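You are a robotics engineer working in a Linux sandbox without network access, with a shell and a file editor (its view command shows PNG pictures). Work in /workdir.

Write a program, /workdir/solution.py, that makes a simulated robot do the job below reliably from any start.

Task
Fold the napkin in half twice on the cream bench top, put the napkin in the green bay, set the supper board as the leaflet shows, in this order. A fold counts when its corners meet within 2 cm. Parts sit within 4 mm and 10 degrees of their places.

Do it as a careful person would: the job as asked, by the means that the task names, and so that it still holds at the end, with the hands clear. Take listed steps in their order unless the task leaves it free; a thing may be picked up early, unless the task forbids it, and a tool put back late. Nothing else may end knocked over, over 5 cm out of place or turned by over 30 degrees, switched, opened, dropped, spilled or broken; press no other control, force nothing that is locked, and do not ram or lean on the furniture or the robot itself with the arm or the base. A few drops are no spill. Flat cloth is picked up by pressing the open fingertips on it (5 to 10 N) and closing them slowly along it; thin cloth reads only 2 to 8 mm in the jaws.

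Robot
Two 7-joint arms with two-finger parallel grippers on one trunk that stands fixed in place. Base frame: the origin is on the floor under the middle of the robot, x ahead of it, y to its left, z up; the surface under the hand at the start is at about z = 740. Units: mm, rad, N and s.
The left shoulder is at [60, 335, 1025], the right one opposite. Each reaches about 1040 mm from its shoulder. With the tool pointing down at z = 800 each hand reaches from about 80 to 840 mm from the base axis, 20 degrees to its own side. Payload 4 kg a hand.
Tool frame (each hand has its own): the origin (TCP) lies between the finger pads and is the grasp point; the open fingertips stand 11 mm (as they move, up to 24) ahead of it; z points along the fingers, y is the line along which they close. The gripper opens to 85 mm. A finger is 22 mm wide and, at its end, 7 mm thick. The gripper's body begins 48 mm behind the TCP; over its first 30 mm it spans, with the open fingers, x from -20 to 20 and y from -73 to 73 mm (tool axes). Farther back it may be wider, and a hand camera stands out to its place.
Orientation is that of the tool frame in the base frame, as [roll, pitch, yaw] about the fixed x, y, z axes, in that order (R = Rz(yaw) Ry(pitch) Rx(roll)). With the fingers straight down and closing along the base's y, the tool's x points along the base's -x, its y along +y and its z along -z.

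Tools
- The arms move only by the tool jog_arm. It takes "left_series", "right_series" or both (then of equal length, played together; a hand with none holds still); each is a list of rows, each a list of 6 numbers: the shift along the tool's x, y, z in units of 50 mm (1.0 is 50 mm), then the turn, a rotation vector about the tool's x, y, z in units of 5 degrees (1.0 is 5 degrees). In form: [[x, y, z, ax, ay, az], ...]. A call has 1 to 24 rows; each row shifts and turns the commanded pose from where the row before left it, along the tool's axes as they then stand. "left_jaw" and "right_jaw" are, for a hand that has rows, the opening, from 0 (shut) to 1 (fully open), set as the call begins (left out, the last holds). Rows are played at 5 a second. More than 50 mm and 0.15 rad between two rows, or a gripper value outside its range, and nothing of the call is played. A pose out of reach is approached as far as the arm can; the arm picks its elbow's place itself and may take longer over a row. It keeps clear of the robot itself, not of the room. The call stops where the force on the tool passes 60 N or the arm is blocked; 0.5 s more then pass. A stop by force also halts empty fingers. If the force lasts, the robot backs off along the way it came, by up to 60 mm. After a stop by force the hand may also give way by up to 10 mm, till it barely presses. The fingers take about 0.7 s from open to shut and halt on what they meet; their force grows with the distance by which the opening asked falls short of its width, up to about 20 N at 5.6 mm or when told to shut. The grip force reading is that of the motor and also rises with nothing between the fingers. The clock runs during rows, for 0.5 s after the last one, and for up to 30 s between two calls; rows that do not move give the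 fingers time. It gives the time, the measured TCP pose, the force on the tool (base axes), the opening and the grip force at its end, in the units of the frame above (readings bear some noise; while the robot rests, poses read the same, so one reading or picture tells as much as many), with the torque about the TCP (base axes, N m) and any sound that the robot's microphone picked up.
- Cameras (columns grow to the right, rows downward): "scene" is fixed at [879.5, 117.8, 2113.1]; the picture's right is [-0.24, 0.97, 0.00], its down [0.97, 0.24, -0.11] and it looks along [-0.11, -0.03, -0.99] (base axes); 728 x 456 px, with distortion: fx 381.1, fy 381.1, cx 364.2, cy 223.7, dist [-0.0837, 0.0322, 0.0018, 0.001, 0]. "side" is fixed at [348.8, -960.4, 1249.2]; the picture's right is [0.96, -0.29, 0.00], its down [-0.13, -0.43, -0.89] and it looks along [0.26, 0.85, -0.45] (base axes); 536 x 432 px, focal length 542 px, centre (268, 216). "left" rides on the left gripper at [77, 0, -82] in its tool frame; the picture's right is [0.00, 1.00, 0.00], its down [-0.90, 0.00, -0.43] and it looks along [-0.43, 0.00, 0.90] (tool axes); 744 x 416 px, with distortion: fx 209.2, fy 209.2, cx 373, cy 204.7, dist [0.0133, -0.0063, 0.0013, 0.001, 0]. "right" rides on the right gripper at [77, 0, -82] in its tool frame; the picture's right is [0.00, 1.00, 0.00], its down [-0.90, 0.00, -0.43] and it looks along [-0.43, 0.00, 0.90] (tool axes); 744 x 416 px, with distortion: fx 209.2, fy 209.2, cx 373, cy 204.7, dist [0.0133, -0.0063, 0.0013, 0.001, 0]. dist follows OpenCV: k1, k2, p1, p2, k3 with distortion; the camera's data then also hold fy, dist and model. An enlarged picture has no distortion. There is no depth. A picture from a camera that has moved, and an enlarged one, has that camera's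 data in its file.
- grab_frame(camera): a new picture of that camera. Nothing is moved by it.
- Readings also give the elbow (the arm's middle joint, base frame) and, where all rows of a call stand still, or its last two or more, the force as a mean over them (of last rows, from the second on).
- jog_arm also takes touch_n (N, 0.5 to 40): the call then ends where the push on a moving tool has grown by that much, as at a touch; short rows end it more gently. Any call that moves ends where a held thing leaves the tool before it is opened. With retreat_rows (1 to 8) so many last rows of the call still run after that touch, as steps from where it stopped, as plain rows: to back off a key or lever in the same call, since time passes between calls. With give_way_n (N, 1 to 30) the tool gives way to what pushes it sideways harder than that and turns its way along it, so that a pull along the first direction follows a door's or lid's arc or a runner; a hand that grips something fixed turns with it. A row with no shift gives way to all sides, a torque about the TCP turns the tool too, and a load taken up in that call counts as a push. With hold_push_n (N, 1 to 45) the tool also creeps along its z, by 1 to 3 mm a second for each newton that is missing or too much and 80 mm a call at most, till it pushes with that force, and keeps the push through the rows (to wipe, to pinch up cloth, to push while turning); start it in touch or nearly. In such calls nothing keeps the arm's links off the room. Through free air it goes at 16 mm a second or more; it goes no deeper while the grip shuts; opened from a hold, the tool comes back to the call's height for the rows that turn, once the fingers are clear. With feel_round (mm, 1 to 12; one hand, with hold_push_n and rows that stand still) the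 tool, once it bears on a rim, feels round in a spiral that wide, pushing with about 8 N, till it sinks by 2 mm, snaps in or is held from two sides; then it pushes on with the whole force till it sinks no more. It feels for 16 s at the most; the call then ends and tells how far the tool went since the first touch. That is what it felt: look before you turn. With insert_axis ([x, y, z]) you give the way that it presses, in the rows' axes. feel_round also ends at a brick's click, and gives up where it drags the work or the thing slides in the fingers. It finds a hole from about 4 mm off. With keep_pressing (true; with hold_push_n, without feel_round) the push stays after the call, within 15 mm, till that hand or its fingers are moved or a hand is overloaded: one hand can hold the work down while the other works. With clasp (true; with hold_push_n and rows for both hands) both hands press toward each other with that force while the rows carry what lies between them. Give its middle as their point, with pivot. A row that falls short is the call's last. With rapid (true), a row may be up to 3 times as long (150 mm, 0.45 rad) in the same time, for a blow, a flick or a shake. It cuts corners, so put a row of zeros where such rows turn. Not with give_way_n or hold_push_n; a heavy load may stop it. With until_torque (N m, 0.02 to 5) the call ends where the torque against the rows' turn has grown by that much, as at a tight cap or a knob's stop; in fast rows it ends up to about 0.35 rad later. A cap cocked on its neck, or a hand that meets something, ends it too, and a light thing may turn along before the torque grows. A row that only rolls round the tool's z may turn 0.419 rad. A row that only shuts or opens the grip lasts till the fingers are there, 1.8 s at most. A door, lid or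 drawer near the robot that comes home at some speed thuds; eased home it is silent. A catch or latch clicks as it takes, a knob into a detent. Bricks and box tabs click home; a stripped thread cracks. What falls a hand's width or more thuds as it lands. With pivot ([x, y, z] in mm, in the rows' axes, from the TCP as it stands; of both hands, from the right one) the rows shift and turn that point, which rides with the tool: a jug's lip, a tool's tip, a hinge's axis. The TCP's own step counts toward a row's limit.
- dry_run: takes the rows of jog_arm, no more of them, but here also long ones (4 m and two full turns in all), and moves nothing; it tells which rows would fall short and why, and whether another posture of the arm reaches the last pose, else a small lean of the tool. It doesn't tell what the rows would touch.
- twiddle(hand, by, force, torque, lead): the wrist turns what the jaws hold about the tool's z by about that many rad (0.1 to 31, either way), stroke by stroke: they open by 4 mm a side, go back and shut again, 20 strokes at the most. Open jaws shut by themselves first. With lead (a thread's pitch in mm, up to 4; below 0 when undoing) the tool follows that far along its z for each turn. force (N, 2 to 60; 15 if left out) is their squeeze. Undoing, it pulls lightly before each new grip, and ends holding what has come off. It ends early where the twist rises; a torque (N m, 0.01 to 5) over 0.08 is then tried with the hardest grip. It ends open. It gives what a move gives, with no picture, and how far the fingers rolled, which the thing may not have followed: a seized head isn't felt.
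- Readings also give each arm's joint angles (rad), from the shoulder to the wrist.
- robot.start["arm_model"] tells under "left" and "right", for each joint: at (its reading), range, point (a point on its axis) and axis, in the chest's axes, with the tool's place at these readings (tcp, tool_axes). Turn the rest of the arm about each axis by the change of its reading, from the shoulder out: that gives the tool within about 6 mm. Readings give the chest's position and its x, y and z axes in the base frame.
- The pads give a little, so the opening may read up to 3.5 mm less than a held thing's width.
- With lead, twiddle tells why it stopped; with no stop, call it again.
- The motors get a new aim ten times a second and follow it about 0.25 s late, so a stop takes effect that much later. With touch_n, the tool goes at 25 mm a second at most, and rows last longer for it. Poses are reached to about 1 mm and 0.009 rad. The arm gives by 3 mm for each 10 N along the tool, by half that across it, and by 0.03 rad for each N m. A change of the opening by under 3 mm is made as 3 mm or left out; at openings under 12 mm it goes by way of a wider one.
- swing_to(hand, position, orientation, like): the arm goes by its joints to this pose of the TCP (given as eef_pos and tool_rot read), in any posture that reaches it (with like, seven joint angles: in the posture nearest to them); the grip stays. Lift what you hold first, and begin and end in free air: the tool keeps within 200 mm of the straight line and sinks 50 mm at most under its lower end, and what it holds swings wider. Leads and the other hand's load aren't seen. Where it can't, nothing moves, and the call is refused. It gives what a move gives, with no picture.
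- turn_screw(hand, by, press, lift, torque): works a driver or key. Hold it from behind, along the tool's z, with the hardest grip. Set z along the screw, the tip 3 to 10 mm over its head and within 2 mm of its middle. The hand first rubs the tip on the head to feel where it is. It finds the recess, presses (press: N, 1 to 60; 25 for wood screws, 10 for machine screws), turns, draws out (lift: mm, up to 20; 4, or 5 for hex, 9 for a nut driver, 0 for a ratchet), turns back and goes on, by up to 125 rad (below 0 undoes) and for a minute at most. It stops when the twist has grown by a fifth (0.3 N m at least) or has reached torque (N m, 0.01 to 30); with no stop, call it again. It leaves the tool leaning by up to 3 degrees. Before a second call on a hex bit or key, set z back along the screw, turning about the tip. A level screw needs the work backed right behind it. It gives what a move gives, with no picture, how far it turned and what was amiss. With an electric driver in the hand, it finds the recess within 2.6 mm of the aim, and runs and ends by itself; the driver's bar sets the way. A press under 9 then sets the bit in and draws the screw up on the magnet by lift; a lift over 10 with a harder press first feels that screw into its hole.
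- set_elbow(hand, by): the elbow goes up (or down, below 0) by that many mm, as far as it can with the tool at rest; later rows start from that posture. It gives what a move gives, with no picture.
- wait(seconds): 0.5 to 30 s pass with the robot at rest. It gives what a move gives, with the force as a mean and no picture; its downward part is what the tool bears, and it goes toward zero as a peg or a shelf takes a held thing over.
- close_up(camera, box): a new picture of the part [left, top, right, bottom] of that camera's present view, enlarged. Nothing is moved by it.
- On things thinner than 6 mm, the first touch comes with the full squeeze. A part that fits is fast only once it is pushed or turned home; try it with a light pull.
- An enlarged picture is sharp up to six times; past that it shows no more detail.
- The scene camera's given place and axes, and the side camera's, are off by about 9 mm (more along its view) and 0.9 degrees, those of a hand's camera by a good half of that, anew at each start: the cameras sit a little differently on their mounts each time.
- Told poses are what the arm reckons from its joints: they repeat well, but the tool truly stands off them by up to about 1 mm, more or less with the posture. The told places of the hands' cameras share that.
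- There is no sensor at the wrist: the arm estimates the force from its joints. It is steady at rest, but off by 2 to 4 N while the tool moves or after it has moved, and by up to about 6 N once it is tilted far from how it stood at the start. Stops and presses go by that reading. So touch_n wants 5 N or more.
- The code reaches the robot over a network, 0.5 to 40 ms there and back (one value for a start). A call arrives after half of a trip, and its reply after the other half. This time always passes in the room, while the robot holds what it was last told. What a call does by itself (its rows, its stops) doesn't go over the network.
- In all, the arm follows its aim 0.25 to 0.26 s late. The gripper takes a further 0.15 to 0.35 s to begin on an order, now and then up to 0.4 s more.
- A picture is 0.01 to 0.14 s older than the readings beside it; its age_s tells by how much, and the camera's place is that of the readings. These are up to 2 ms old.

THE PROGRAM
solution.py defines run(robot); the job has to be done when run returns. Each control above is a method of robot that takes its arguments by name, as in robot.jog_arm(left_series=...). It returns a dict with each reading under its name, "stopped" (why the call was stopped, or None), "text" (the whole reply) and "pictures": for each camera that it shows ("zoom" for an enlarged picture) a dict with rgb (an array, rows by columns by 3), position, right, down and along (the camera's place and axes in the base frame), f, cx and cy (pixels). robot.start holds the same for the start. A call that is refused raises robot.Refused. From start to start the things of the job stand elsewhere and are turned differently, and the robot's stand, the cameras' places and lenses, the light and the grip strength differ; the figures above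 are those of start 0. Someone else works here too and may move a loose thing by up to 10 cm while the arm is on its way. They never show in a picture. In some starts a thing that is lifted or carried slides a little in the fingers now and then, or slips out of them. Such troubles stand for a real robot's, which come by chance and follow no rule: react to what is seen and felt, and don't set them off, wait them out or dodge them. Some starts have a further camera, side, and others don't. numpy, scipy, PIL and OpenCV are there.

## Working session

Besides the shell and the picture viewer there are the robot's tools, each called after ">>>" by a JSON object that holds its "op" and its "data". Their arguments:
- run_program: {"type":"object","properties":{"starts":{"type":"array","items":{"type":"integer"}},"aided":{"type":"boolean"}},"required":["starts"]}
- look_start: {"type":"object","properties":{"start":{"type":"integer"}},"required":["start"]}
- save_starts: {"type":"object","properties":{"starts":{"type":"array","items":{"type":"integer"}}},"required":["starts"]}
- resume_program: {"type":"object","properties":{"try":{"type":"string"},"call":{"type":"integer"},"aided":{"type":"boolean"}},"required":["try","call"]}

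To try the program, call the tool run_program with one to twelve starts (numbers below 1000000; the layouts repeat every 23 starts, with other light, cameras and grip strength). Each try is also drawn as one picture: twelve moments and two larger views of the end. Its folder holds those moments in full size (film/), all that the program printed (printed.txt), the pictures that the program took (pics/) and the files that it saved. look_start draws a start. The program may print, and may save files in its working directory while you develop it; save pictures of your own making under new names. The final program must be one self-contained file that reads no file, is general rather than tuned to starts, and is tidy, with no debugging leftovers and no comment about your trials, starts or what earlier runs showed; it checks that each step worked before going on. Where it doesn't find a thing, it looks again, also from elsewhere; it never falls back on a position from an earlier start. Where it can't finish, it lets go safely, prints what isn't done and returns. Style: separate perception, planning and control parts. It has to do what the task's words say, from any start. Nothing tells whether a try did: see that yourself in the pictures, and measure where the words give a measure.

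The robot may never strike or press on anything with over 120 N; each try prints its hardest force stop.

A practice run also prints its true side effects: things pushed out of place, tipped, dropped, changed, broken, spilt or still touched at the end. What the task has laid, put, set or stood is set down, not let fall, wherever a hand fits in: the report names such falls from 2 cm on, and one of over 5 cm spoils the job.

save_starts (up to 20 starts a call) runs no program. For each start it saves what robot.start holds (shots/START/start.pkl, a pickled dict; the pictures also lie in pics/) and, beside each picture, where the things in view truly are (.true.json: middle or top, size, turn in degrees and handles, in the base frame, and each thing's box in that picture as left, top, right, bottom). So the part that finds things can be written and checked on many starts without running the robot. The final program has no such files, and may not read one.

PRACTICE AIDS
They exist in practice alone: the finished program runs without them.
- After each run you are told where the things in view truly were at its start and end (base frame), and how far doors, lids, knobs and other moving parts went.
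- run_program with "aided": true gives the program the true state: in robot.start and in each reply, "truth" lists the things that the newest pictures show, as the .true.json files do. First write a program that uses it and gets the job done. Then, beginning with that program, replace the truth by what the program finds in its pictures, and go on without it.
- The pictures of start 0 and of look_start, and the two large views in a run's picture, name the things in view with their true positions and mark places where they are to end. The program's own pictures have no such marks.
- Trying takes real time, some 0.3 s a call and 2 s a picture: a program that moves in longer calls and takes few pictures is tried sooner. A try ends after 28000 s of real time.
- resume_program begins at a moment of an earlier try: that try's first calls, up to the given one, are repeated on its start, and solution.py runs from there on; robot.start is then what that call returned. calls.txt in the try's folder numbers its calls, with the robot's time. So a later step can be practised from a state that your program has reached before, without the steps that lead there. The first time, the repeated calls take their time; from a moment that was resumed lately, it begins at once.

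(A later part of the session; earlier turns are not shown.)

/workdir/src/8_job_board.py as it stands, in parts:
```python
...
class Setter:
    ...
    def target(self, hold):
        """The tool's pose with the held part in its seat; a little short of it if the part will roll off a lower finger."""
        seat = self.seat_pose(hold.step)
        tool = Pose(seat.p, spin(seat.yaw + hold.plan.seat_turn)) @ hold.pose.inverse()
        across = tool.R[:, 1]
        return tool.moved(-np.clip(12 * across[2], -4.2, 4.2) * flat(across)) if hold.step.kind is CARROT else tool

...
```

>>> {"op": "run_program", "data": {"starts": [521,544,567,590,613,636,470,493,516,539,562,585], "aided": true}}

```text
start 521: the program ran to its end; ended at 232 s after 192 calls; force stops 0; side effects: none; picture: runs/120_start521/film.png
truly, at the start (base frame, mm): napkin middle [678.0, 380.0, 755.0], its own corners [[689.0, 426.0, 741.0], [766.0, 390.0, 741.0], [739.0, 265.0, 741.0], [550.0, 437.0, 741.0]], 35% lying open; cream bench top top [840.0, 130.0, 740.0], turned -90.0 degrees; green bay top [739.0, -119.0, 752.0], turned 85.0 degrees; milk bottle middle [865.0, -383.0, 786.0], turned -39.0 degrees; candle holder middle [581.0, 87.0, 757.0], turned -80.0 degrees; clementine middle [540.0, -89.0, 760.0], turned -168.0 degrees; mince pie middle [696.0, -371.0, 751.0], turned 137.0 degrees; mince pie middle [575.0, -176.0, 751.0], turned -79.0 degrees; candle middle [511.0, -29.0, 766.0], turned -147.0 degrees; candle ring middle [562.0, 232.0, 744.0], turned -71.0 degrees; carrot middle [727.0, -264.0, 749.0], turned 0.0 degrees; candle rest middle [555.0, -290.0, 748.0], turned -90.0 degrees; supper board middle [748.0, -19.0, 753.0], turned 85.0 degrees
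truly, at the end (base frame, mm): napkin middle [678.0, 380.0, 755.0], its own corners [[689.0, 426.0, 741.0], [766.0, 390.0, 741.0], [739.0, 265.0, 741.0], [550.0, 437.0, 741.0]], 35% lying open; cream bench top top [840.0, 130.0, 740.0], turned -90.0 degrees; green bay top [739.0, -119.0, 752.0], turned 85.0 degrees; milk bottle middle [865.0, -383.0, 786.0], turned -39.0 degrees; candle holder middle [581.0, 87.0, 757.0], turned -80.0 degrees; clementine middle [722.0, 89.0, 772.0], turned -148.0 degrees; mince pie middle [765.0, 31.0, 763.0], turned -132.0 degrees; mince pie middle [774.0, 139.0, 763.0], turned -59.0 degrees; candle middle [511.0, -29.0, 766.0], turned -147.0 degrees; candle ring middle [562.0, 232.0, 744.0], turned -71.0 degrees; carrot middle [837.0, 78.0, 762.0], turned 87.0 degrees; supper board middle [748.0, -19.0, 753.0], turned 85.0 degrees; leaflet middle [991.0, -79.0, 873.0], turned -89.0 degrees

start 544: the program ran to its end; ended at 259 s after 211 calls; force stops 0; side effects: none; picture: runs/120_start544/film.png
truly, at the start (base frame, mm): napkin middle [678.0, 380.0, 755.0], its own corners [[689.0, 426.0, 741.0], [766.0, 390.0, 741.0], [739.0, 265.0, 741.0], [550.0, 437.0, 741.0]], 35% lying open; cream bench top top [840.0, 130.0, 740.0], turned -90.0 degrees; green bay top [739.0, -119.0, 752.0], turned 85.0 degrees; milk bottle middle [865.0, -383.0, 786.0], turned -39.0 degrees; candle holder middle [581.0, 87.0, 757.0], turned -80.0 degrees; clementine middle [540.0, -89.0, 760.0], turned -168.0 degrees; mince pie middle [696.0, -371.0, 751.0], turned 137.0 degrees; mince pie middle [575.0, -176.0, 751.0], turned -79.0 degrees; candle middle [511.0, -29.0, 766.0], turned -147.0 degrees; candle ring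 middle [562.0, 232.0, 744.0], turned -71.0 degrees; carrot middle [727.0, -264.0, 749.0], turned 0.0 degrees; candle rest middle [555.0, -290.0, 748.0], turned -90.0 degrees
truly, at the end (base frame, mm): napkin middle [678.0, 380.0, 755.0], its own corners [[689.0, 426.0, 741.0], [766.0, 390.0, 741.0], [739.0, 265.0, 741.0], [550.0, 437.0, 741.0]], 35% lying open; cream bench top top [840.0, 130.0, 740.0], turned -90.0 degrees; green bay top [739.0, -119.0, 752.0], turned 85.0 degrees; milk bottle middle [865.0, -383.0, 786.0], turned -39.0 degrees; candle holder middle [581.0, 87.0, 757.0], turned -80.0 degrees; clementine middle [722.0, 89.0, 772.0], turned -149.0 degrees; mince pie middle [764.0, 29.0, 763.0], turned -132.0 degrees; mince pie middle [773.0, 139.0, 763.0], turned -59.0 degrees; candle middle [511.0, -29.0, 766.0], turned -147.0 degrees; candle ring middle [562.0, 232.0, 744.0], turned -71.0 degrees; carrot middle [832.0, 79.0, 761.0], turned 84.0 degrees; supper board middle [748.0, -19.0, 753.0], turned 85.0 degrees; leaflet middle [991.0, -79.0, 873.0], turned -89.0 degrees

start 567: the program ran to its end; ended at 241 s after 191 calls; force stops 0; side effects: none; picture: runs/120_start567/film.png
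truly, at the start (base frame, mm): napkin middle [678.0, 380.0, 755.0], its own corners [[689.0, 426.0, 741.0], [766.0, 390.0, 741.0], [739.0, 265.0, 741.0], [550.0, 437.0, 741.0]], 35% lying open; cream bench top top [840.0, 130.0, 740.0], turned -90.0 degrees; green bay top [739.0, -119.0, 752.0], turned 85.0 degrees; milk bottle middle [865.0, -383.0, 786.0], turned -39.0 degrees; candle holder middle [581.0, 87.0, 757.0], turned -80.0 degrees; clementine middle [540.0, -89.0, 760.0], turned -168.0 degrees; mince pie middle [696.0, -371.0, 751.0], turned 137.0 degrees; mince pie middle [575.0, -176.0, 751.0], turned -79.0 degrees; candle middle [511.0, -29.0, 766.0], turned -147.0 degrees; candle ring middle [562.0, 232.0, 744.0], turned -71.0 degrees; carrot middle [727.0, -264.0, 749.0], turned 0.0 degrees; candle rest middle [555.0, -290.0, 748.0], turned -90.0 degrees
truly, at the end (base frame, mm): napkin middle [678.0, 380.0, 755.0], its own corners [[689.0, 426.0, 741.0], [766.0, 390.0, 741.0], [739.0, 265.0, 741.0], [550.0, 437.0, 741.0]], 35% lying open; cream bench top top [840.0, 130.0, 740.0], turned -90.0 degrees; green bay top [739.0, -119.0, 752.0], turned 85.0 degrees; milk bottle middle [865.0, -383.0, 786.0], turned -39.0 degrees; candle holder middle [581.0, 87.0, 757.0], turned -80.0 degrees; clementine middle [722.0, 89.0, 772.0], turned -149.0 degrees; mince pie middle [765.0, 31.0, 763.0], turned -132.0 degrees; mince pie middle [773.0, 139.0, 763.0], turned -60.0 degrees; candle middle [511.0, -29.0, 766.0], turned -147.0 degrees; candle ring middle [562.0, 232.0, 744.0], turned -71.0 degrees; carrot middle [838.0, 78.0, 761.0], turned 87.0 degrees; supper board middle [748.0, -19.0, 753.0], turned 85.0 degrees; leaflet middle [991.0, -79.0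, 873.0], turned -89.0 degrees

start 590: the program ran to its end; ended at 239 s after 196 calls; force stops 0; side effects: none; picture: runs/120_start590/film.png
truly, at the start (base frame, mm): napkin middle [678.0, 380.0, 755.0], its own corners [[689.0, 426.0, 741.0], [766.0, 390.0, 741.0], [739.0, 265.0, 741.0], [550.0, 437.0, 741.0]], 35% lying open; cream bench top top [840.0, 130.0, 740.0], turned -90.0 degrees; green bay top [739.0, -119.0, 752.0], turned 85.0 degrees; milk bottle middle [865.0, -383.0, 786.0], turned -39.0 degrees; candle holder middle [581.0, 87.0, 757.0], turned -80.0 degrees; clementine middle [540.0, -89.0, 760.0], turned -168.0 degrees; mince pie middle [696.0, -371.0, 751.0], turned 137.0 degrees; mince pie middle [575.0, -176.0, 751.0], turned -79.0 degrees; candle middle [511.0, -29.0, 766.0], turned -147.0 degrees; candle ring middle [562.0, 232.0, 744.0], turned -71.0 degrees; carrot middle [727.0, -264.0, 749.0], turned 0.0 degrees; candle rest middle [555.0, -290.0, 748.0], turned -90.0 degrees; supper board middle [748.0, -19.0, 753.0], turned 85.0 degrees
truly, at the end (base frame, mm): napkin middle [678.0, 380.0, 755.0], its own corners [[689.0, 426.0, 741.0], [766.0, 390.0, 741.0], [739.0, 265.0, 741.0], [550.0, 437.0, 741.0]], 35% lying open; cream bench top top [840.0, 130.0, 740.0], turned -90.0 degrees; green bay top [739.0, -119.0, 752.0], turned 85.0 degrees; milk bottle middle [865.0, -383.0, 786.0], turned -39.0 degrees; candle holder middle [581.0, 87.0, 757.0], turned -80.0 degrees; clementine middle [722.0, 89.0, 772.0], turned -149.0 degrees; mince pie middle [764.0, 29.0, 763.0], turned -133.0 degrees; mince pie middle [774.0, 139.0, 763.0], turned -61.0 degrees; candle middle [511.0, -29.0, 766.0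], turned -147.0 degrees; candle ring middle [562.0, 232.0, 744.0], turned -71.0 degrees; carrot middle [835.0, 77.0, 762.0], turned 86.0 degrees; supper board middle [748.0, -19.0, 753.0], turned 85.0 degrees; leaflet middle [991.0, -79.0, 873.0], turned -89.0 degrees

start 613: the program ran to its end; ended at 303 s after 267 calls; force stops 0; side effects: none; picture: runs/120_start613/film.png
truly, at the start (base frame, mm): napkin middle [678.0, 380.0, 755.0], its own corners [[689.0, 426.0, 741.0], [766.0, 390.0, 741.0], [739.0, 265.0, 741.0], [550.0, 437.0, 741.0]], 35% lying open; cream bench top top [840.0, 130.0, 740.0], turned -90.0 degrees; green bay top [739.0, -119.0, 752.0], turned 85.0 degrees; milk bottle middle [865.0, -383.0, 786.0], turned -39.0 degrees; candle holder middle [581.0, 87.0, 757.0], turned -80.0 degrees; clementine middle [540.0, -89.0, 760.0], turned -168.0 degrees; mince pie middle [696.0, -371.0, 751.0], turned 137.0 degrees; mince pie middle [575.0, -176.0, 751.0], turned -79.0 degrees; candle middle [511.0, -29.0, 766.0], turned -147.0 degrees; candle ring middle [562.0, 232.0, 744.0], turned -71.0 degrees; carrot middle [727.0, -264.0, 749.0], turned 0.0 degrees; candle rest middle [555.0, -290.0, 748.0], turned -90.0 degrees
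truly, at the end (base frame, mm): napkin middle [678.0, 380.0, 755.0], its own corners [[689.0, 426.0, 741.0], [766.0, 390.0, 741.0], [739.0, 265.0, 741.0], [550.0, 437.0, 741.0]], 35% lying open; cream bench top top [840.0, 130.0, 740.0], turned -90.0 degrees; green bay top [739.0, -119.0, 752.0], turned 85.0 degrees; milk bottle middle [865.0, -383.0, 786.0], turned -39.0 degrees; candle holder middle [581.0, 87.0, 757.0], turned -80.0 degrees; clementine middle [722.0, 89.0, 772.0], turned -149.0 degrees; mince pie middle [764.0, 29.0, 763.0], turned -133.0 degrees; mince pie middle [775.0, 139.0, 763.0], turned -59.0 degrees; candle middle [511.0, -29.0, 766.0], turned -147.0 degrees; candle ring middle [562.0, 232.0, 744.0], turned -71.0 degrees; carrot middle [834.0, 80.0, 762.0], turned 86.0 degrees; supper board middle [748.0, -19.0, 753.0], turned 85.0 degrees; leaflet middle [991.0, -79.0, 873.0], turned -89.0 degrees

start 636: the program ran to its end; ended at 324 s after 278 calls; force stops 0; side effects: none; picture: runs/120_start636/film.png
truly, at the start (base frame, mm): napkin middle [678.0, 380.0, 755.0], its own corners [[689.0, 426.0, 741.0], [766.0, 390.0, 741.0], [739.0, 265.0, 741.0], [550.0, 437.0, 741.0]], 35% lying open; cream bench top top [840.0, 130.0, 740.0], turned -90.0 degrees; green bay top [739.0, -119.0, 752.0], turned 85.0 degrees; milk bottle middle [865.0, -383.0, 786.0], turned -39.0 degrees; candle holder middle [581.0, 87.0, 757.0], turned -80.0 degrees; clementine middle [540.0, -89.0, 760.0], turned -168.0 degrees; mince pie middle [696.0, -371.0, 751.0], turned 137.0 degrees; mince pie middle [575.0, -176.0, 751.0], turned -79.0 degrees; candle middle [511.0, -29.0, 766.0], turned -147.0 degrees; candle ring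 middle [562.0, 232.0, 744.0], turned -71.0 degrees; carrot middle [727.0, -264.0, 749.0], turned 0.0 degrees; candle rest middle [555.0, -290.0, 748.0], turned -90.0 degrees; supper board middle [748.0, -19.0, 753.0], turned 85.0 degrees
truly, at the end (base frame, mm): napkin middle [678.0, 380.0, 755.0], its own corners [[689.0, 426.0, 741.0], [766.0, 390.0, 741.0], [739.0, 265.0, 741.0], [550.0, 437.0, 741.0]], 35% lying open; cream bench top top [840.0, 130.0, 740.0], turned -90.0 degrees; green bay top [739.0, -119.0, 752.0], turned 85.0 degrees; milk bottle middle [865.0, -383.0, 786.0], turned -39.0 degrees; candle holder middle [581.0, 87.0, 757.0], turned -80.0 degrees; clementine middle [722.0, 88.0, 772.0], turned -147.0 degrees; mince pie middle [764.0, 29.0, 763.0], turned -131.0 degrees; mince pie middle [774.0, 140.0, 763.0], turned -59.0 degrees; candle middle [511.0, -29.0, 766.0], turned -147.0 degrees; candle ring middle [562.0, 232.0, 744.0], turned -71.0 degrees; carrot middle [838.0, 79.0, 761.0], turned 88.0 degrees; supper board middle [748.0, -19.0, 753.0], turned 85.0 degrees; leaflet middle [991.0, -79.0, 873.0], turned -89.0 degrees

start 470: the program ran to its end; ended at 200 s after 182 calls; force stops 0; side effects: none; picture: runs/120_start470/film.png
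truly, at the start (base frame, mm): napkin middle [674.0, 239.0, 755.0], its own corners [[711.0, 274.0, 741.0], [757.0, 208.0, 752.0], [683.0, 139.0, 741.0], [564.0, 319.0, 741.0]], 35% lying open; cream bench top top [840.0, 30.0, 740.0], turned -90.0 degrees; green bay top [762.0, -252.0, 752.0], turned 93.0 degrees; milk bottle middle [644.0, -483.0, 786.0], turned -134.0 degrees; candle holder middle [562.0, -15.0, 757.0], turned -120.0 degrees; clementine middle [575.0, -113.0, 760.0], turned -84.0 degrees; mince pie middle [586.0, -213.0, 751.0], turned -72.0 degrees; mince pie middle [574.0, -307.0, 751.0], turned -66.0 degrees; candle middle [839.0, -455.0, 766.0], turned 6.0 degrees; candle ring middle [534.0, 66.0, 744.0], turned 114.0 degrees; carrot middle [667.0, -416.0, 749.0], turned -1.0 degrees; candle rest middle [555.0, -390.0, 748.0], turned -90.0 degrees; supper board middle [756.0, -152.0, 753.0], turned 93.0 degrees
truly, at the end (base frame, mm): napkin middle [674.0, 239.0, 755.0], its own corners [[711.0, 274.0, 741.0], [757.0, 208.0, 752.0], [683.0, 139.0, 741.0], [564.0, 319.0, 741.0]], 35% lying open; cream bench top top [840.0, 30.0, 740.0], turned -90.0 degrees; green bay top [762.0, -252.0, 752.0], turned 93.0 degrees; milk bottle middle [644.0, -483.0, 786.0], turned -134.0 degrees; candle holder middle [562.0, -15.0, 757.0], turned -120.0 degrees; clementine middle [714.0, -49.0, 772.0], turned -87.0 degrees; mince pie middle [765.0, -101.0, 763.0], turned -124.0 degrees; mince pie middle [759.0, 9.0, 763.0], turned -51.0 degrees; candle middle [839.0, -455.0, 766.0], turned 6.0 degrees; candle ring middle [534.0, 66.0, 744.0], turned 114.0 degrees; carrot middle [831.0, -42.0, 762.0], turned 95.0 degrees; supper board middle [756.0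, -152.0, 753.0], turned 93.0 degrees; leaflet middle [1036.0, -187.0, 873.0], turned -92.0 degrees; candle rest middle [555.0, -390.0, 748.0], turned -90.0 degrees

start 493: the program ran to its end; ended at 198 s after 182 calls; force stops 0; side effects: none; picture: runs/120_start493/film.png
truly, at the start (base frame, mm): napkin middle [674.0, 239.0, 755.0], its own corners [[711.0, 274.0, 741.0], [757.0, 208.0, 752.0], [683.0, 139.0, 741.0], [564.0, 319.0, 741.0]], 35% lying open; cream bench top top [840.0, 30.0, 740.0], turned -90.0 degrees; green bay top [762.0, -252.0, 752.0], turned 93.0 degrees; milk bottle middle [644.0, -483.0, 786.0], turned -134.0 degrees; candle holder middle [562.0, -15.0, 757.0], turned -120.0 degrees; clementine middle [575.0, -113.0, 760.0], turned -84.0 degrees; mince pie middle [586.0, -213.0, 751.0], turned -72.0 degrees; mince pie middle [574.0, -307.0, 751.0], turned -66.0 degrees; candle middle [839.0, -455.0, 766.0], turned 6.0 degrees; candle ring middle [534.0, 66.0, 744.0], turned 114.0 degrees; carrot middle [667.0, -416.0, 749.0], turned -1.0 degrees; candle rest middle [555.0, -390.0, 748.0], turned -90.0 degrees; supper board middle [756.0, -152.0, 753.0], turned 93.0 degrees
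truly, at the end (base frame, mm): napkin middle [674.0, 239.0, 755.0], its own corners [[711.0, 274.0, 741.0], [757.0, 208.0, 752.0], [683.0, 139.0, 741.0], [564.0, 319.0, 741.0]], 35% lying open; cream bench top top [840.0, 30.0, 740.0], turned -90.0 degrees; green bay top [762.0, -252.0, 752.0], turned 93.0 degrees; milk bottle middle [644.0, -483.0, 786.0], turned -134.0 degrees; candle holder middle [562.0, -15.0, 757.0], turned -120.0 degrees; clementine middle [715.0, -49.0, 772.0], turned -87.0 degrees; mince pie middle [765.0, -102.0, 763.0], turned -123.0 degrees; mince pie middle [759.0, 8.0, 763.0], turned -51.0 degrees; candle middle [839.0, -455.0, 766.0], turned 6.0 degrees; candle ring middle [534.0, 66.0, 744.0], turned 114.0 degrees; carrot middle [828.0, -41.0, 761.0], turned 95.0 degrees; supper board middle [756.0, -152.0, 753.0], turned 93.0 degrees; leaflet middle [1036.0, -187.0, 873.0], turned -92.0 degrees; candle rest middle [555.0, -390.0, 748.0], turned -90.0 degrees

start 516: the program ran to its end; ended at 199 s after 183 calls; force stops 0; side effects: none; picture: runs/120_start516/film.png
truly, at the start (base frame, mm): napkin middle [674.0, 239.0, 755.0], its own corners [[711.0, 274.0, 741.0], [757.0, 208.0, 752.0], [683.0, 139.0, 741.0], [564.0, 319.0, 741.0]], 35% lying open; cream bench top top [840.0, 30.0, 740.0], turned -90.0 degrees; green bay top [762.0, -252.0, 752.0], turned 93.0 degrees; milk bottle middle [644.0, -483.0, 786.0], turned -134.0 degrees; candle holder middle [562.0, -15.0, 757.0], turned -120.0 degrees; clementine middle [575.0, -113.0, 760.0], turned -84.0 degrees; mince pie middle [586.0, -213.0, 751.0], turned -72.0 degrees; mince pie middle [574.0, -307.0, 751.0], turned -66.0 degrees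; candle middle [839.0, -455.0, 766.0], turned 6.0 degrees; candle ring middle [534.0, 66.0, 744.0], turned 114.0 degrees; carrot middle [667.0, -416.0, 749.0], turned -1.0 degrees; candle rest middle [555.0, -390.0, 748.0], turned -90.0 degrees; supper board middle [756.0, -152.0, 753.0], turned 93.0 degrees
truly, at the end (base frame, mm): napkin middle [674.0, 239.0, 755.0], its own corners [[711.0, 274.0, 741.0], [757.0, 208.0, 752.0], [683.0, 139.0, 741.0], [564.0, 319.0, 741.0]], 35% lying open; cream bench top top [840.0, 30.0, 740.0], turned -90.0 degrees; green bay top [762.0, -252.0, 752.0], turned 93.0 degrees; milk bottle middle [644.0, -483.0, 786.0], turned -134.0 degrees; candle holder middle [562.0, -15.0, 757.0], turned -120.0 degrees; clementine middle [715.0, -49.0, 772.0], turned -87.0 degrees; mince pie middle [758.0, 8.0, 763.0], turned -51.0 degrees; mince pie middle [766.0, -101.0, 763.0], turned -52.0 degrees; candle middle [839.0, -455.0, 766.0], turned 6.0 degrees; candle ring middle [534.0, 66.0, 744.0], turned 114.0 degrees; carrot middle [830.0, -43.0, 761.0], turned 95.0 degrees; supper board middle [756.0, -152.0, 753.0], turned 93.0 degrees; leaflet middle [1036.0, -187.0, 873.0], turned -92.0 degrees; candle rest middle [555.0, -390.0, 748.0], turned -90.0 degrees

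start 539: the program ran to its end; ended at 196 s after 179 calls; force stops 0; side effects: none; picture: runs/120_start539/film.png
truly, at the start (base frame, mm): napkin middle [674.0, 239.0, 755.0], its own corners [[711.0, 274.0, 741.0], [757.0, 208.0, 752.0], [683.0, 139.0, 741.0], [564.0, 319.0, 741.0]], 35% lying open; cream bench top top [840.0, 30.0, 740.0], turned -90.0 degrees; green bay top [762.0, -252.0, 752.0], turned 93.0 degrees; milk bottle middle [644.0, -483.0, 786.0], turned -134.0 degrees; candle holder middle [562.0, -15.0, 757.0], turned -120.0 degrees; clementine middle [575.0, -113.0, 760.0], turned -84.0 degrees; mince pie middle [586.0, -213.0, 751.0], turned -72.0 degrees; mince pie middle [574.0, -307.0, 751.0], turned -66.0 degrees; candle middle [839.0, -455.0, 766.0], turned 6.0 degrees; candle ring middle [534.0, 66.0, 744.0], turned 114.0 degrees; carrot middle [667.0, -416.0, 749.0], turned -1.0 degrees; candle rest middle [555.0, -390.0, 748.0], turned -90.0 degrees; supper board middle [756.0, -152.0, 753.0], turned 93.0 degrees
truly, at the end (base frame, mm): napkin middle [674.0, 239.0, 755.0], its own corners [[711.0, 274.0, 741.0], [757.0, 208.0, 752.0], [683.0, 139.0, 741.0], [564.0, 319.0, 741.0]], 35% lying open; cream bench top top [840.0, 30.0, 740.0], turned -90.0 degrees; green bay top [762.0, -252.0, 752.0], turned 93.0 degrees; milk bottle middle [644.0, -483.0, 786.0], turned -134.0 degrees; candle holder middle [562.0, -15.0, 757.0], turned -120.0 degrees; clementine middle [715.0, -49.0, 772.0], turned -87.0 degrees; mince pie middle [759.0, 9.0, 763.0], turned -52.0 degrees; mince pie middle [766.0, -101.0, 763.0], turned -52.0 degrees; candle middle [839.0, -455.0, 766.0], turned 6.0 degrees; candle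 ring middle [534.0, 66.0, 744.0], turned 114.0 degrees; carrot middle [830.0, -42.0, 761.0], turned 95.0 degrees; supper board middle [756.0, -152.0, 753.0], turned 93.0 degrees; leaflet middle [1036.0, -187.0, 873.0], turned -92.0 degrees; candle rest middle [555.0, -390.0, 748.0], turned -90.0 degrees

start 562: the program ran to its end; ended at 195 s after 183 calls; force stops 0; side effects: none; picture: runs/120_start562/film.png
truly, at the start (base frame, mm): napkin middle [674.0, 239.0, 755.0], its own corners [[711.0, 274.0, 741.0], [757.0, 208.0, 752.0], [683.0, 139.0, 741.0], [564.0, 319.0, 741.0]], 35% lying open; cream bench top top [840.0, 30.0, 740.0], turned -90.0 degrees; green bay top [762.0, -252.0, 752.0], turned 93.0 degrees; milk bottle middle [644.0, -483.0, 786.0], turned -134.0 degrees; candle holder middle [562.0, -15.0, 757.0], turned -120.0 degrees; clementine middle [575.0, -113.0, 760.0], turned -84.0 degrees; mince pie middle [586.0, -213.0, 751.0], turned -72.0 degrees; mince pie middle [574.0, -307.0, 751.0], turned -66.0 degrees; candle middle [839.0, -455.0, 766.0], turned 6.0 degrees; candle ring middle [534.0, 66.0, 744.0], turned 114.0 degrees; carrot middle [667.0, -416.0, 749.0], turned -1.0 degrees; candle rest middle [555.0, -390.0, 748.0], turned -90.0 degrees; supper board middle [756.0, -152.0, 753.0], turned 93.0 degrees
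truly, at the end (base frame, mm): napkin middle [674.0, 239.0, 755.0], its own corners [[711.0, 274.0, 741.0], [757.0, 208.0, 752.0], [683.0, 139.0, 741.0], [564.0, 319.0, 741.0]], 35% lying open; cream bench top top [840.0, 30.0, 740.0], turned -90.0 degrees; green bay top [762.0, -252.0, 752.0], turned 93.0 degrees; milk bottle middle [644.0, -483.0, 786.0], turned -134.0 degrees; candle holder middle [562.0, -15.0, 757.0], turned -120.0 degrees; clementine middle [715.0, -50.0, 772.0], turned -87.0 degrees; mince pie middle [765.0, -102.0, 763.0], turned -124.0 degrees; mince pie middle [759.0, 9.0, 763.0], turned -50.0 degrees; candle middle [839.0, -455.0, 766.0], turned 6.0 degrees; candle ring middle [534.0, 66.0, 744.0], turned 114.0 degrees; carrot middle [828.0, -42.0, 762.0], turned 94.0 degrees; supper board middle [756.0, -152.0, 753.0], turned 93.0 degrees; leaflet middle [1036.0, -187.0, 873.0], turned -92.0 degrees; candle rest middle [555.0, -390.0, 748.0], turned -90.0 degrees

start 585: the program ran to its end; ended at 210 s after 199 calls; force stops 0; side effects: none; picture: runs/120_start585/film.png
truly, at the start (base frame, mm): napkin middle [674.0, 239.0, 755.0], its own corners [[711.0, 274.0, 741.0], [757.0, 208.0, 752.0], [683.0, 139.0, 741.0], [564.0, 319.0, 741.0]], 35% lying open; cream bench top top [840.0, 30.0, 740.0], turned -90.0 degrees; green bay top [762.0, -252.0, 752.0], turned 93.0 degrees; milk bottle middle [644.0, -483.0, 786.0], turned -134.0 degrees; candle holder middle [562.0, -15.0, 757.0], turned -120.0 degrees; clementine middle [575.0, -113.0, 760.0], turned -84.0 degrees; mince pie middle [586.0, -213.0, 751.0], turned -72.0 degrees; mince pie middle [574.0, -307.0, 751.0], turned -66.0 degrees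; candle middle [839.0, -455.0, 766.0], turned 6.0 degrees; candle ring middle [534.0, 66.0, 744.0], turned 114.0 degrees; carrot middle [667.0, -416.0, 749.0], turned -1.0 degrees; candle rest middle [555.0, -390.0, 748.0], turned -90.0 degrees; supper board middle [756.0, -152.0, 753.0], turned 93.0 degrees
truly, at the end (base frame, mm): napkin middle [674.0, 239.0, 755.0], its own corners [[711.0, 274.0, 741.0], [757.0, 208.0, 752.0], [683.0, 139.0, 741.0], [564.0, 319.0, 741.0]], 35% lying open; cream bench top top [840.0, 30.0, 740.0], turned -90.0 degrees; green bay top [762.0, -252.0, 752.0], turned 93.0 degrees; milk bottle middle [644.0, -483.0, 786.0], turned -134.0 degrees; candle holder middle [562.0, -15.0, 757.0], turned -120.0 degrees; clementine middle [715.0, -49.0, 772.0], turned -87.0 degrees; mince pie middle [759.0, 9.0, 763.0], turned -50.0 degrees; mince pie middle [765.0, -101.0, 763.0], turned -51.0 degrees; candle middle [839.0, -455.0, 766.0], turned 6.0 degrees; candle ring middle [534.0, 66.0, 744.0], turned 114.0 degrees; carrot middle [829.0, -41.0, 761.0], turned 96.0 degrees; supper board middle [756.0, -152.0, 753.0], turned 93.0 degrees; leaflet middle [1036.0, -187.0, 873.0], turned -92.0 degrees; candle rest middle [555.0, -390.0, 748.0], turned -90.0 degrees
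```

```bash
cd /workdir && for d in runs/120_*; do echo "== $d $(( ${d##*start} % 23 ))"; awk '/approach carrot/{p=1} p' $d/log.txt | grep -E "^RES|pick failed|lost|could not|not found|out of reach|gap" | cut -c1-130; done
```

```text
== runs/120_start470 10
  gap (0, 0) -3.6 [0.3 0.5 3.6] [-0.4, -0.2, 1.4]
RES aim [-0.   3.9] true [ 1.1 -1.9] yaw 2.0 seen [ 0.4 -2.7] roll 20 seat
== runs/120_start493 10
  gap (0, 0) -4.6 [-0.6  0.4  4.4] [0.8, -0.2, -0.8]
RES aim [0.  3.8] true [2.3 1. ] yaw 2.0 seen [ 1.3 -0.4] roll 20 seat
== runs/120_start516 10
  gap (0, 0) -3.6 [ 0.2 -0.5  4.9] [0.0, 1.7, -1.2]
RES aim [-0.   3.8] true [ 0.2 -0.8] yaw 2.0 seen [-0.2 -2.1] roll 20 seat
== runs/120_start521 15
  gap (0, 0) -5.6 [ 0.2 -0.4  5.4] [-1.1, -1.2, -0.8]
RES aim [0.  3.8] true [-0.2 -2.5] yaw 2.0 seen [-0.5 -2.2] roll 25 seat
== runs/120_start539 10
  gap (0, 0) -4.1 [-0.2  0.3  4.7] [0.2, 0.5, -2.0]
RES aim [0.  3.9] true [ 1.2 -0.9] yaw 2.0 seen [ 0.7 -2.2] roll 20 seat
== runs/120_start544 15
  gap (0, 0) -5.5 [-0.3  0.4  5.4] [2.0, -0.7, -1.8]
RES aim [-0.   3.9] true [0.4 2.6] yaw -1.0 seen [-0.   3.2] roll 20 seat
  pick failed [0.1 0.4 0. ] 33.1 [0.3 0.2 5.4]
== runs/120_start562 10
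  gap (0, 0) -4.0 [0.2 0.4 3.5] [-0.6, 0.5, 0.6]
RES aim [0.  3.8] true [1.3 1.1] yaw 1.0 seen [ 0.8 -0.3] roll 20 seat
== runs/120_start567 15
  gap (0, 0) -4.6 [-0.4 -1.3  4.8] [-1.8, -0.1, -0.6]
RES aim [-0.   3.8] true [-0.1 -3.5] yaw 2.0 seen [-0.8 -2.7] roll 25 seat
== runs/120_start585 10
  gap (0, 0) -4.7 [-0.   1.2  4.6] [0.9, -1.6, -1.4]
RES aim [-0.   3.9] true [2.2 0. ] yaw 3.0 seen [ 1.9 -1.4] roll 20 seat
== runs/120_start590 15
  gap (0, 0) -10.1 [-1.2  0.   8.7] [1.2, 2.6, -3.2]
RES aim [-0.   3.8] true [-1.4 -0.6] yaw 1.0 seen [-1.4 -0.3] roll 25 seat
== runs/120_start613 15
  gap (0, 0) -7.3 [0.7 0.6 7.3] [0.9, -0.6, 1.3]
RES aim [-0.   3.8] true [ 0.9 -3.4] yaw 2.0 seen [-0.2 -3.6] roll 25 seat
  gap (0, 0) -0.6 [ 0.2 -0.9  0. ] [0.6, -0.8, 0.2]
RES aim [-347.3   80.7] true [-349.4   76.4] yaw -83.0 seen [-351.    79.3] roll 20 bench
  gap (0, 0) -5.4 [-0.1  0.2  5.6] [0.9, 0.5, 1.1]
RES aim [-0.   3.8] true [1.5 0.7] yaw 1.0 seen [0.2 0.4] roll 20 seat
== runs/120_start636 15
  gap (0, 0) -5.3 [ 0.7 -0.   6.5] [0.5, -2.2, 2.0]
RES aim [0.  3.8] true [ 1.  -4.4] yaw 2.0 seen [ 0.2 -3.9] roll 25 seat
  gap (0, 0) -1.0 [0.1 0.  2.2] [0.1, -3.1, 7.0]
RES aim [-347.9   78.3] true [-348.7   79.5] yaw -84.0 seen [-350.9   79.1] roll 20 bench
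  gap (0, 0) -5.2 [-0.3 -0.2  4.6] [-0.1, -3.1, 2.0]
RES aim [0.  3.8] true [ 0.9 -3.4] yaw 3.0 seen [ 0.3 -2.6] roll 25 seat
```

```bash
cd /workdir && sed -i 's/tool.moved(-np.clip(12 \* across\[2\], -4.2, 4.2) \* flat(across))/tool.moved(-12 * across[2] * flat(across))/' src/8_job_board.py && python3 final.py && diff solution.py sol_118.py; cp solution.py sol_121.py; rm -rf src_121; cp -r src src_121; ls *.py | tr '\n' ' ' | cut -c1-1500
```

```text
undefined set()
unused set()
lines 2671 longest 139
2146c2146
<         return tool.moved(-12 * across[2] * flat(across)) if hold.step.kind is CARROT else tool
---
>         return tool.moved(-np.clip(12 * across[2], -2.8, 2.8) * flat(across)) if hold.step.kind is CARROT else tool
clothlib.py cm.py cz.py dev.py dev_board.py dev_carrot.py dev_cloth.py dev_full.py dev_load.py devlib.py e105.py e112.py e115.py e116.py e119.py e120.py e52.py e55.py e56.py e57.py e62.py e63.py e64.py e67.py e69.py e70.py e71.py e72.py e73.py e74.py e75.py e76.py e78.py e80.py e82.py e83.py e84.py e85.py e88.py e90.py e99.py ed.py ex.py exp.py exp_fold2.py facelib.py final.py geo.py lg.py lib0.py mont.py om.py p1.py p2.py p3.py p4.py p5.py p6.py pk.py sol_097.py sol_118.py sol_121.py solution.py st.py st1.py st2.py st3.py st4.py t1.py t10.py t11.py t12.py t13.py t14.py t15.py t2.py t20.py t21.py t22.py t23.py t24.py t25.py t26.py t3.py t30.py t31.py t32.py t33.py t34.py t35.py t36.py t37.py t38.py t39.py t4.py t40.py t41.py t42.py t43.py t44.py t45.py t46.py t47.py t48.py t49.py t5.py t50.py t51.py t52.py t6.py t7.py t8.py t9.py tru.py zm.py 
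```

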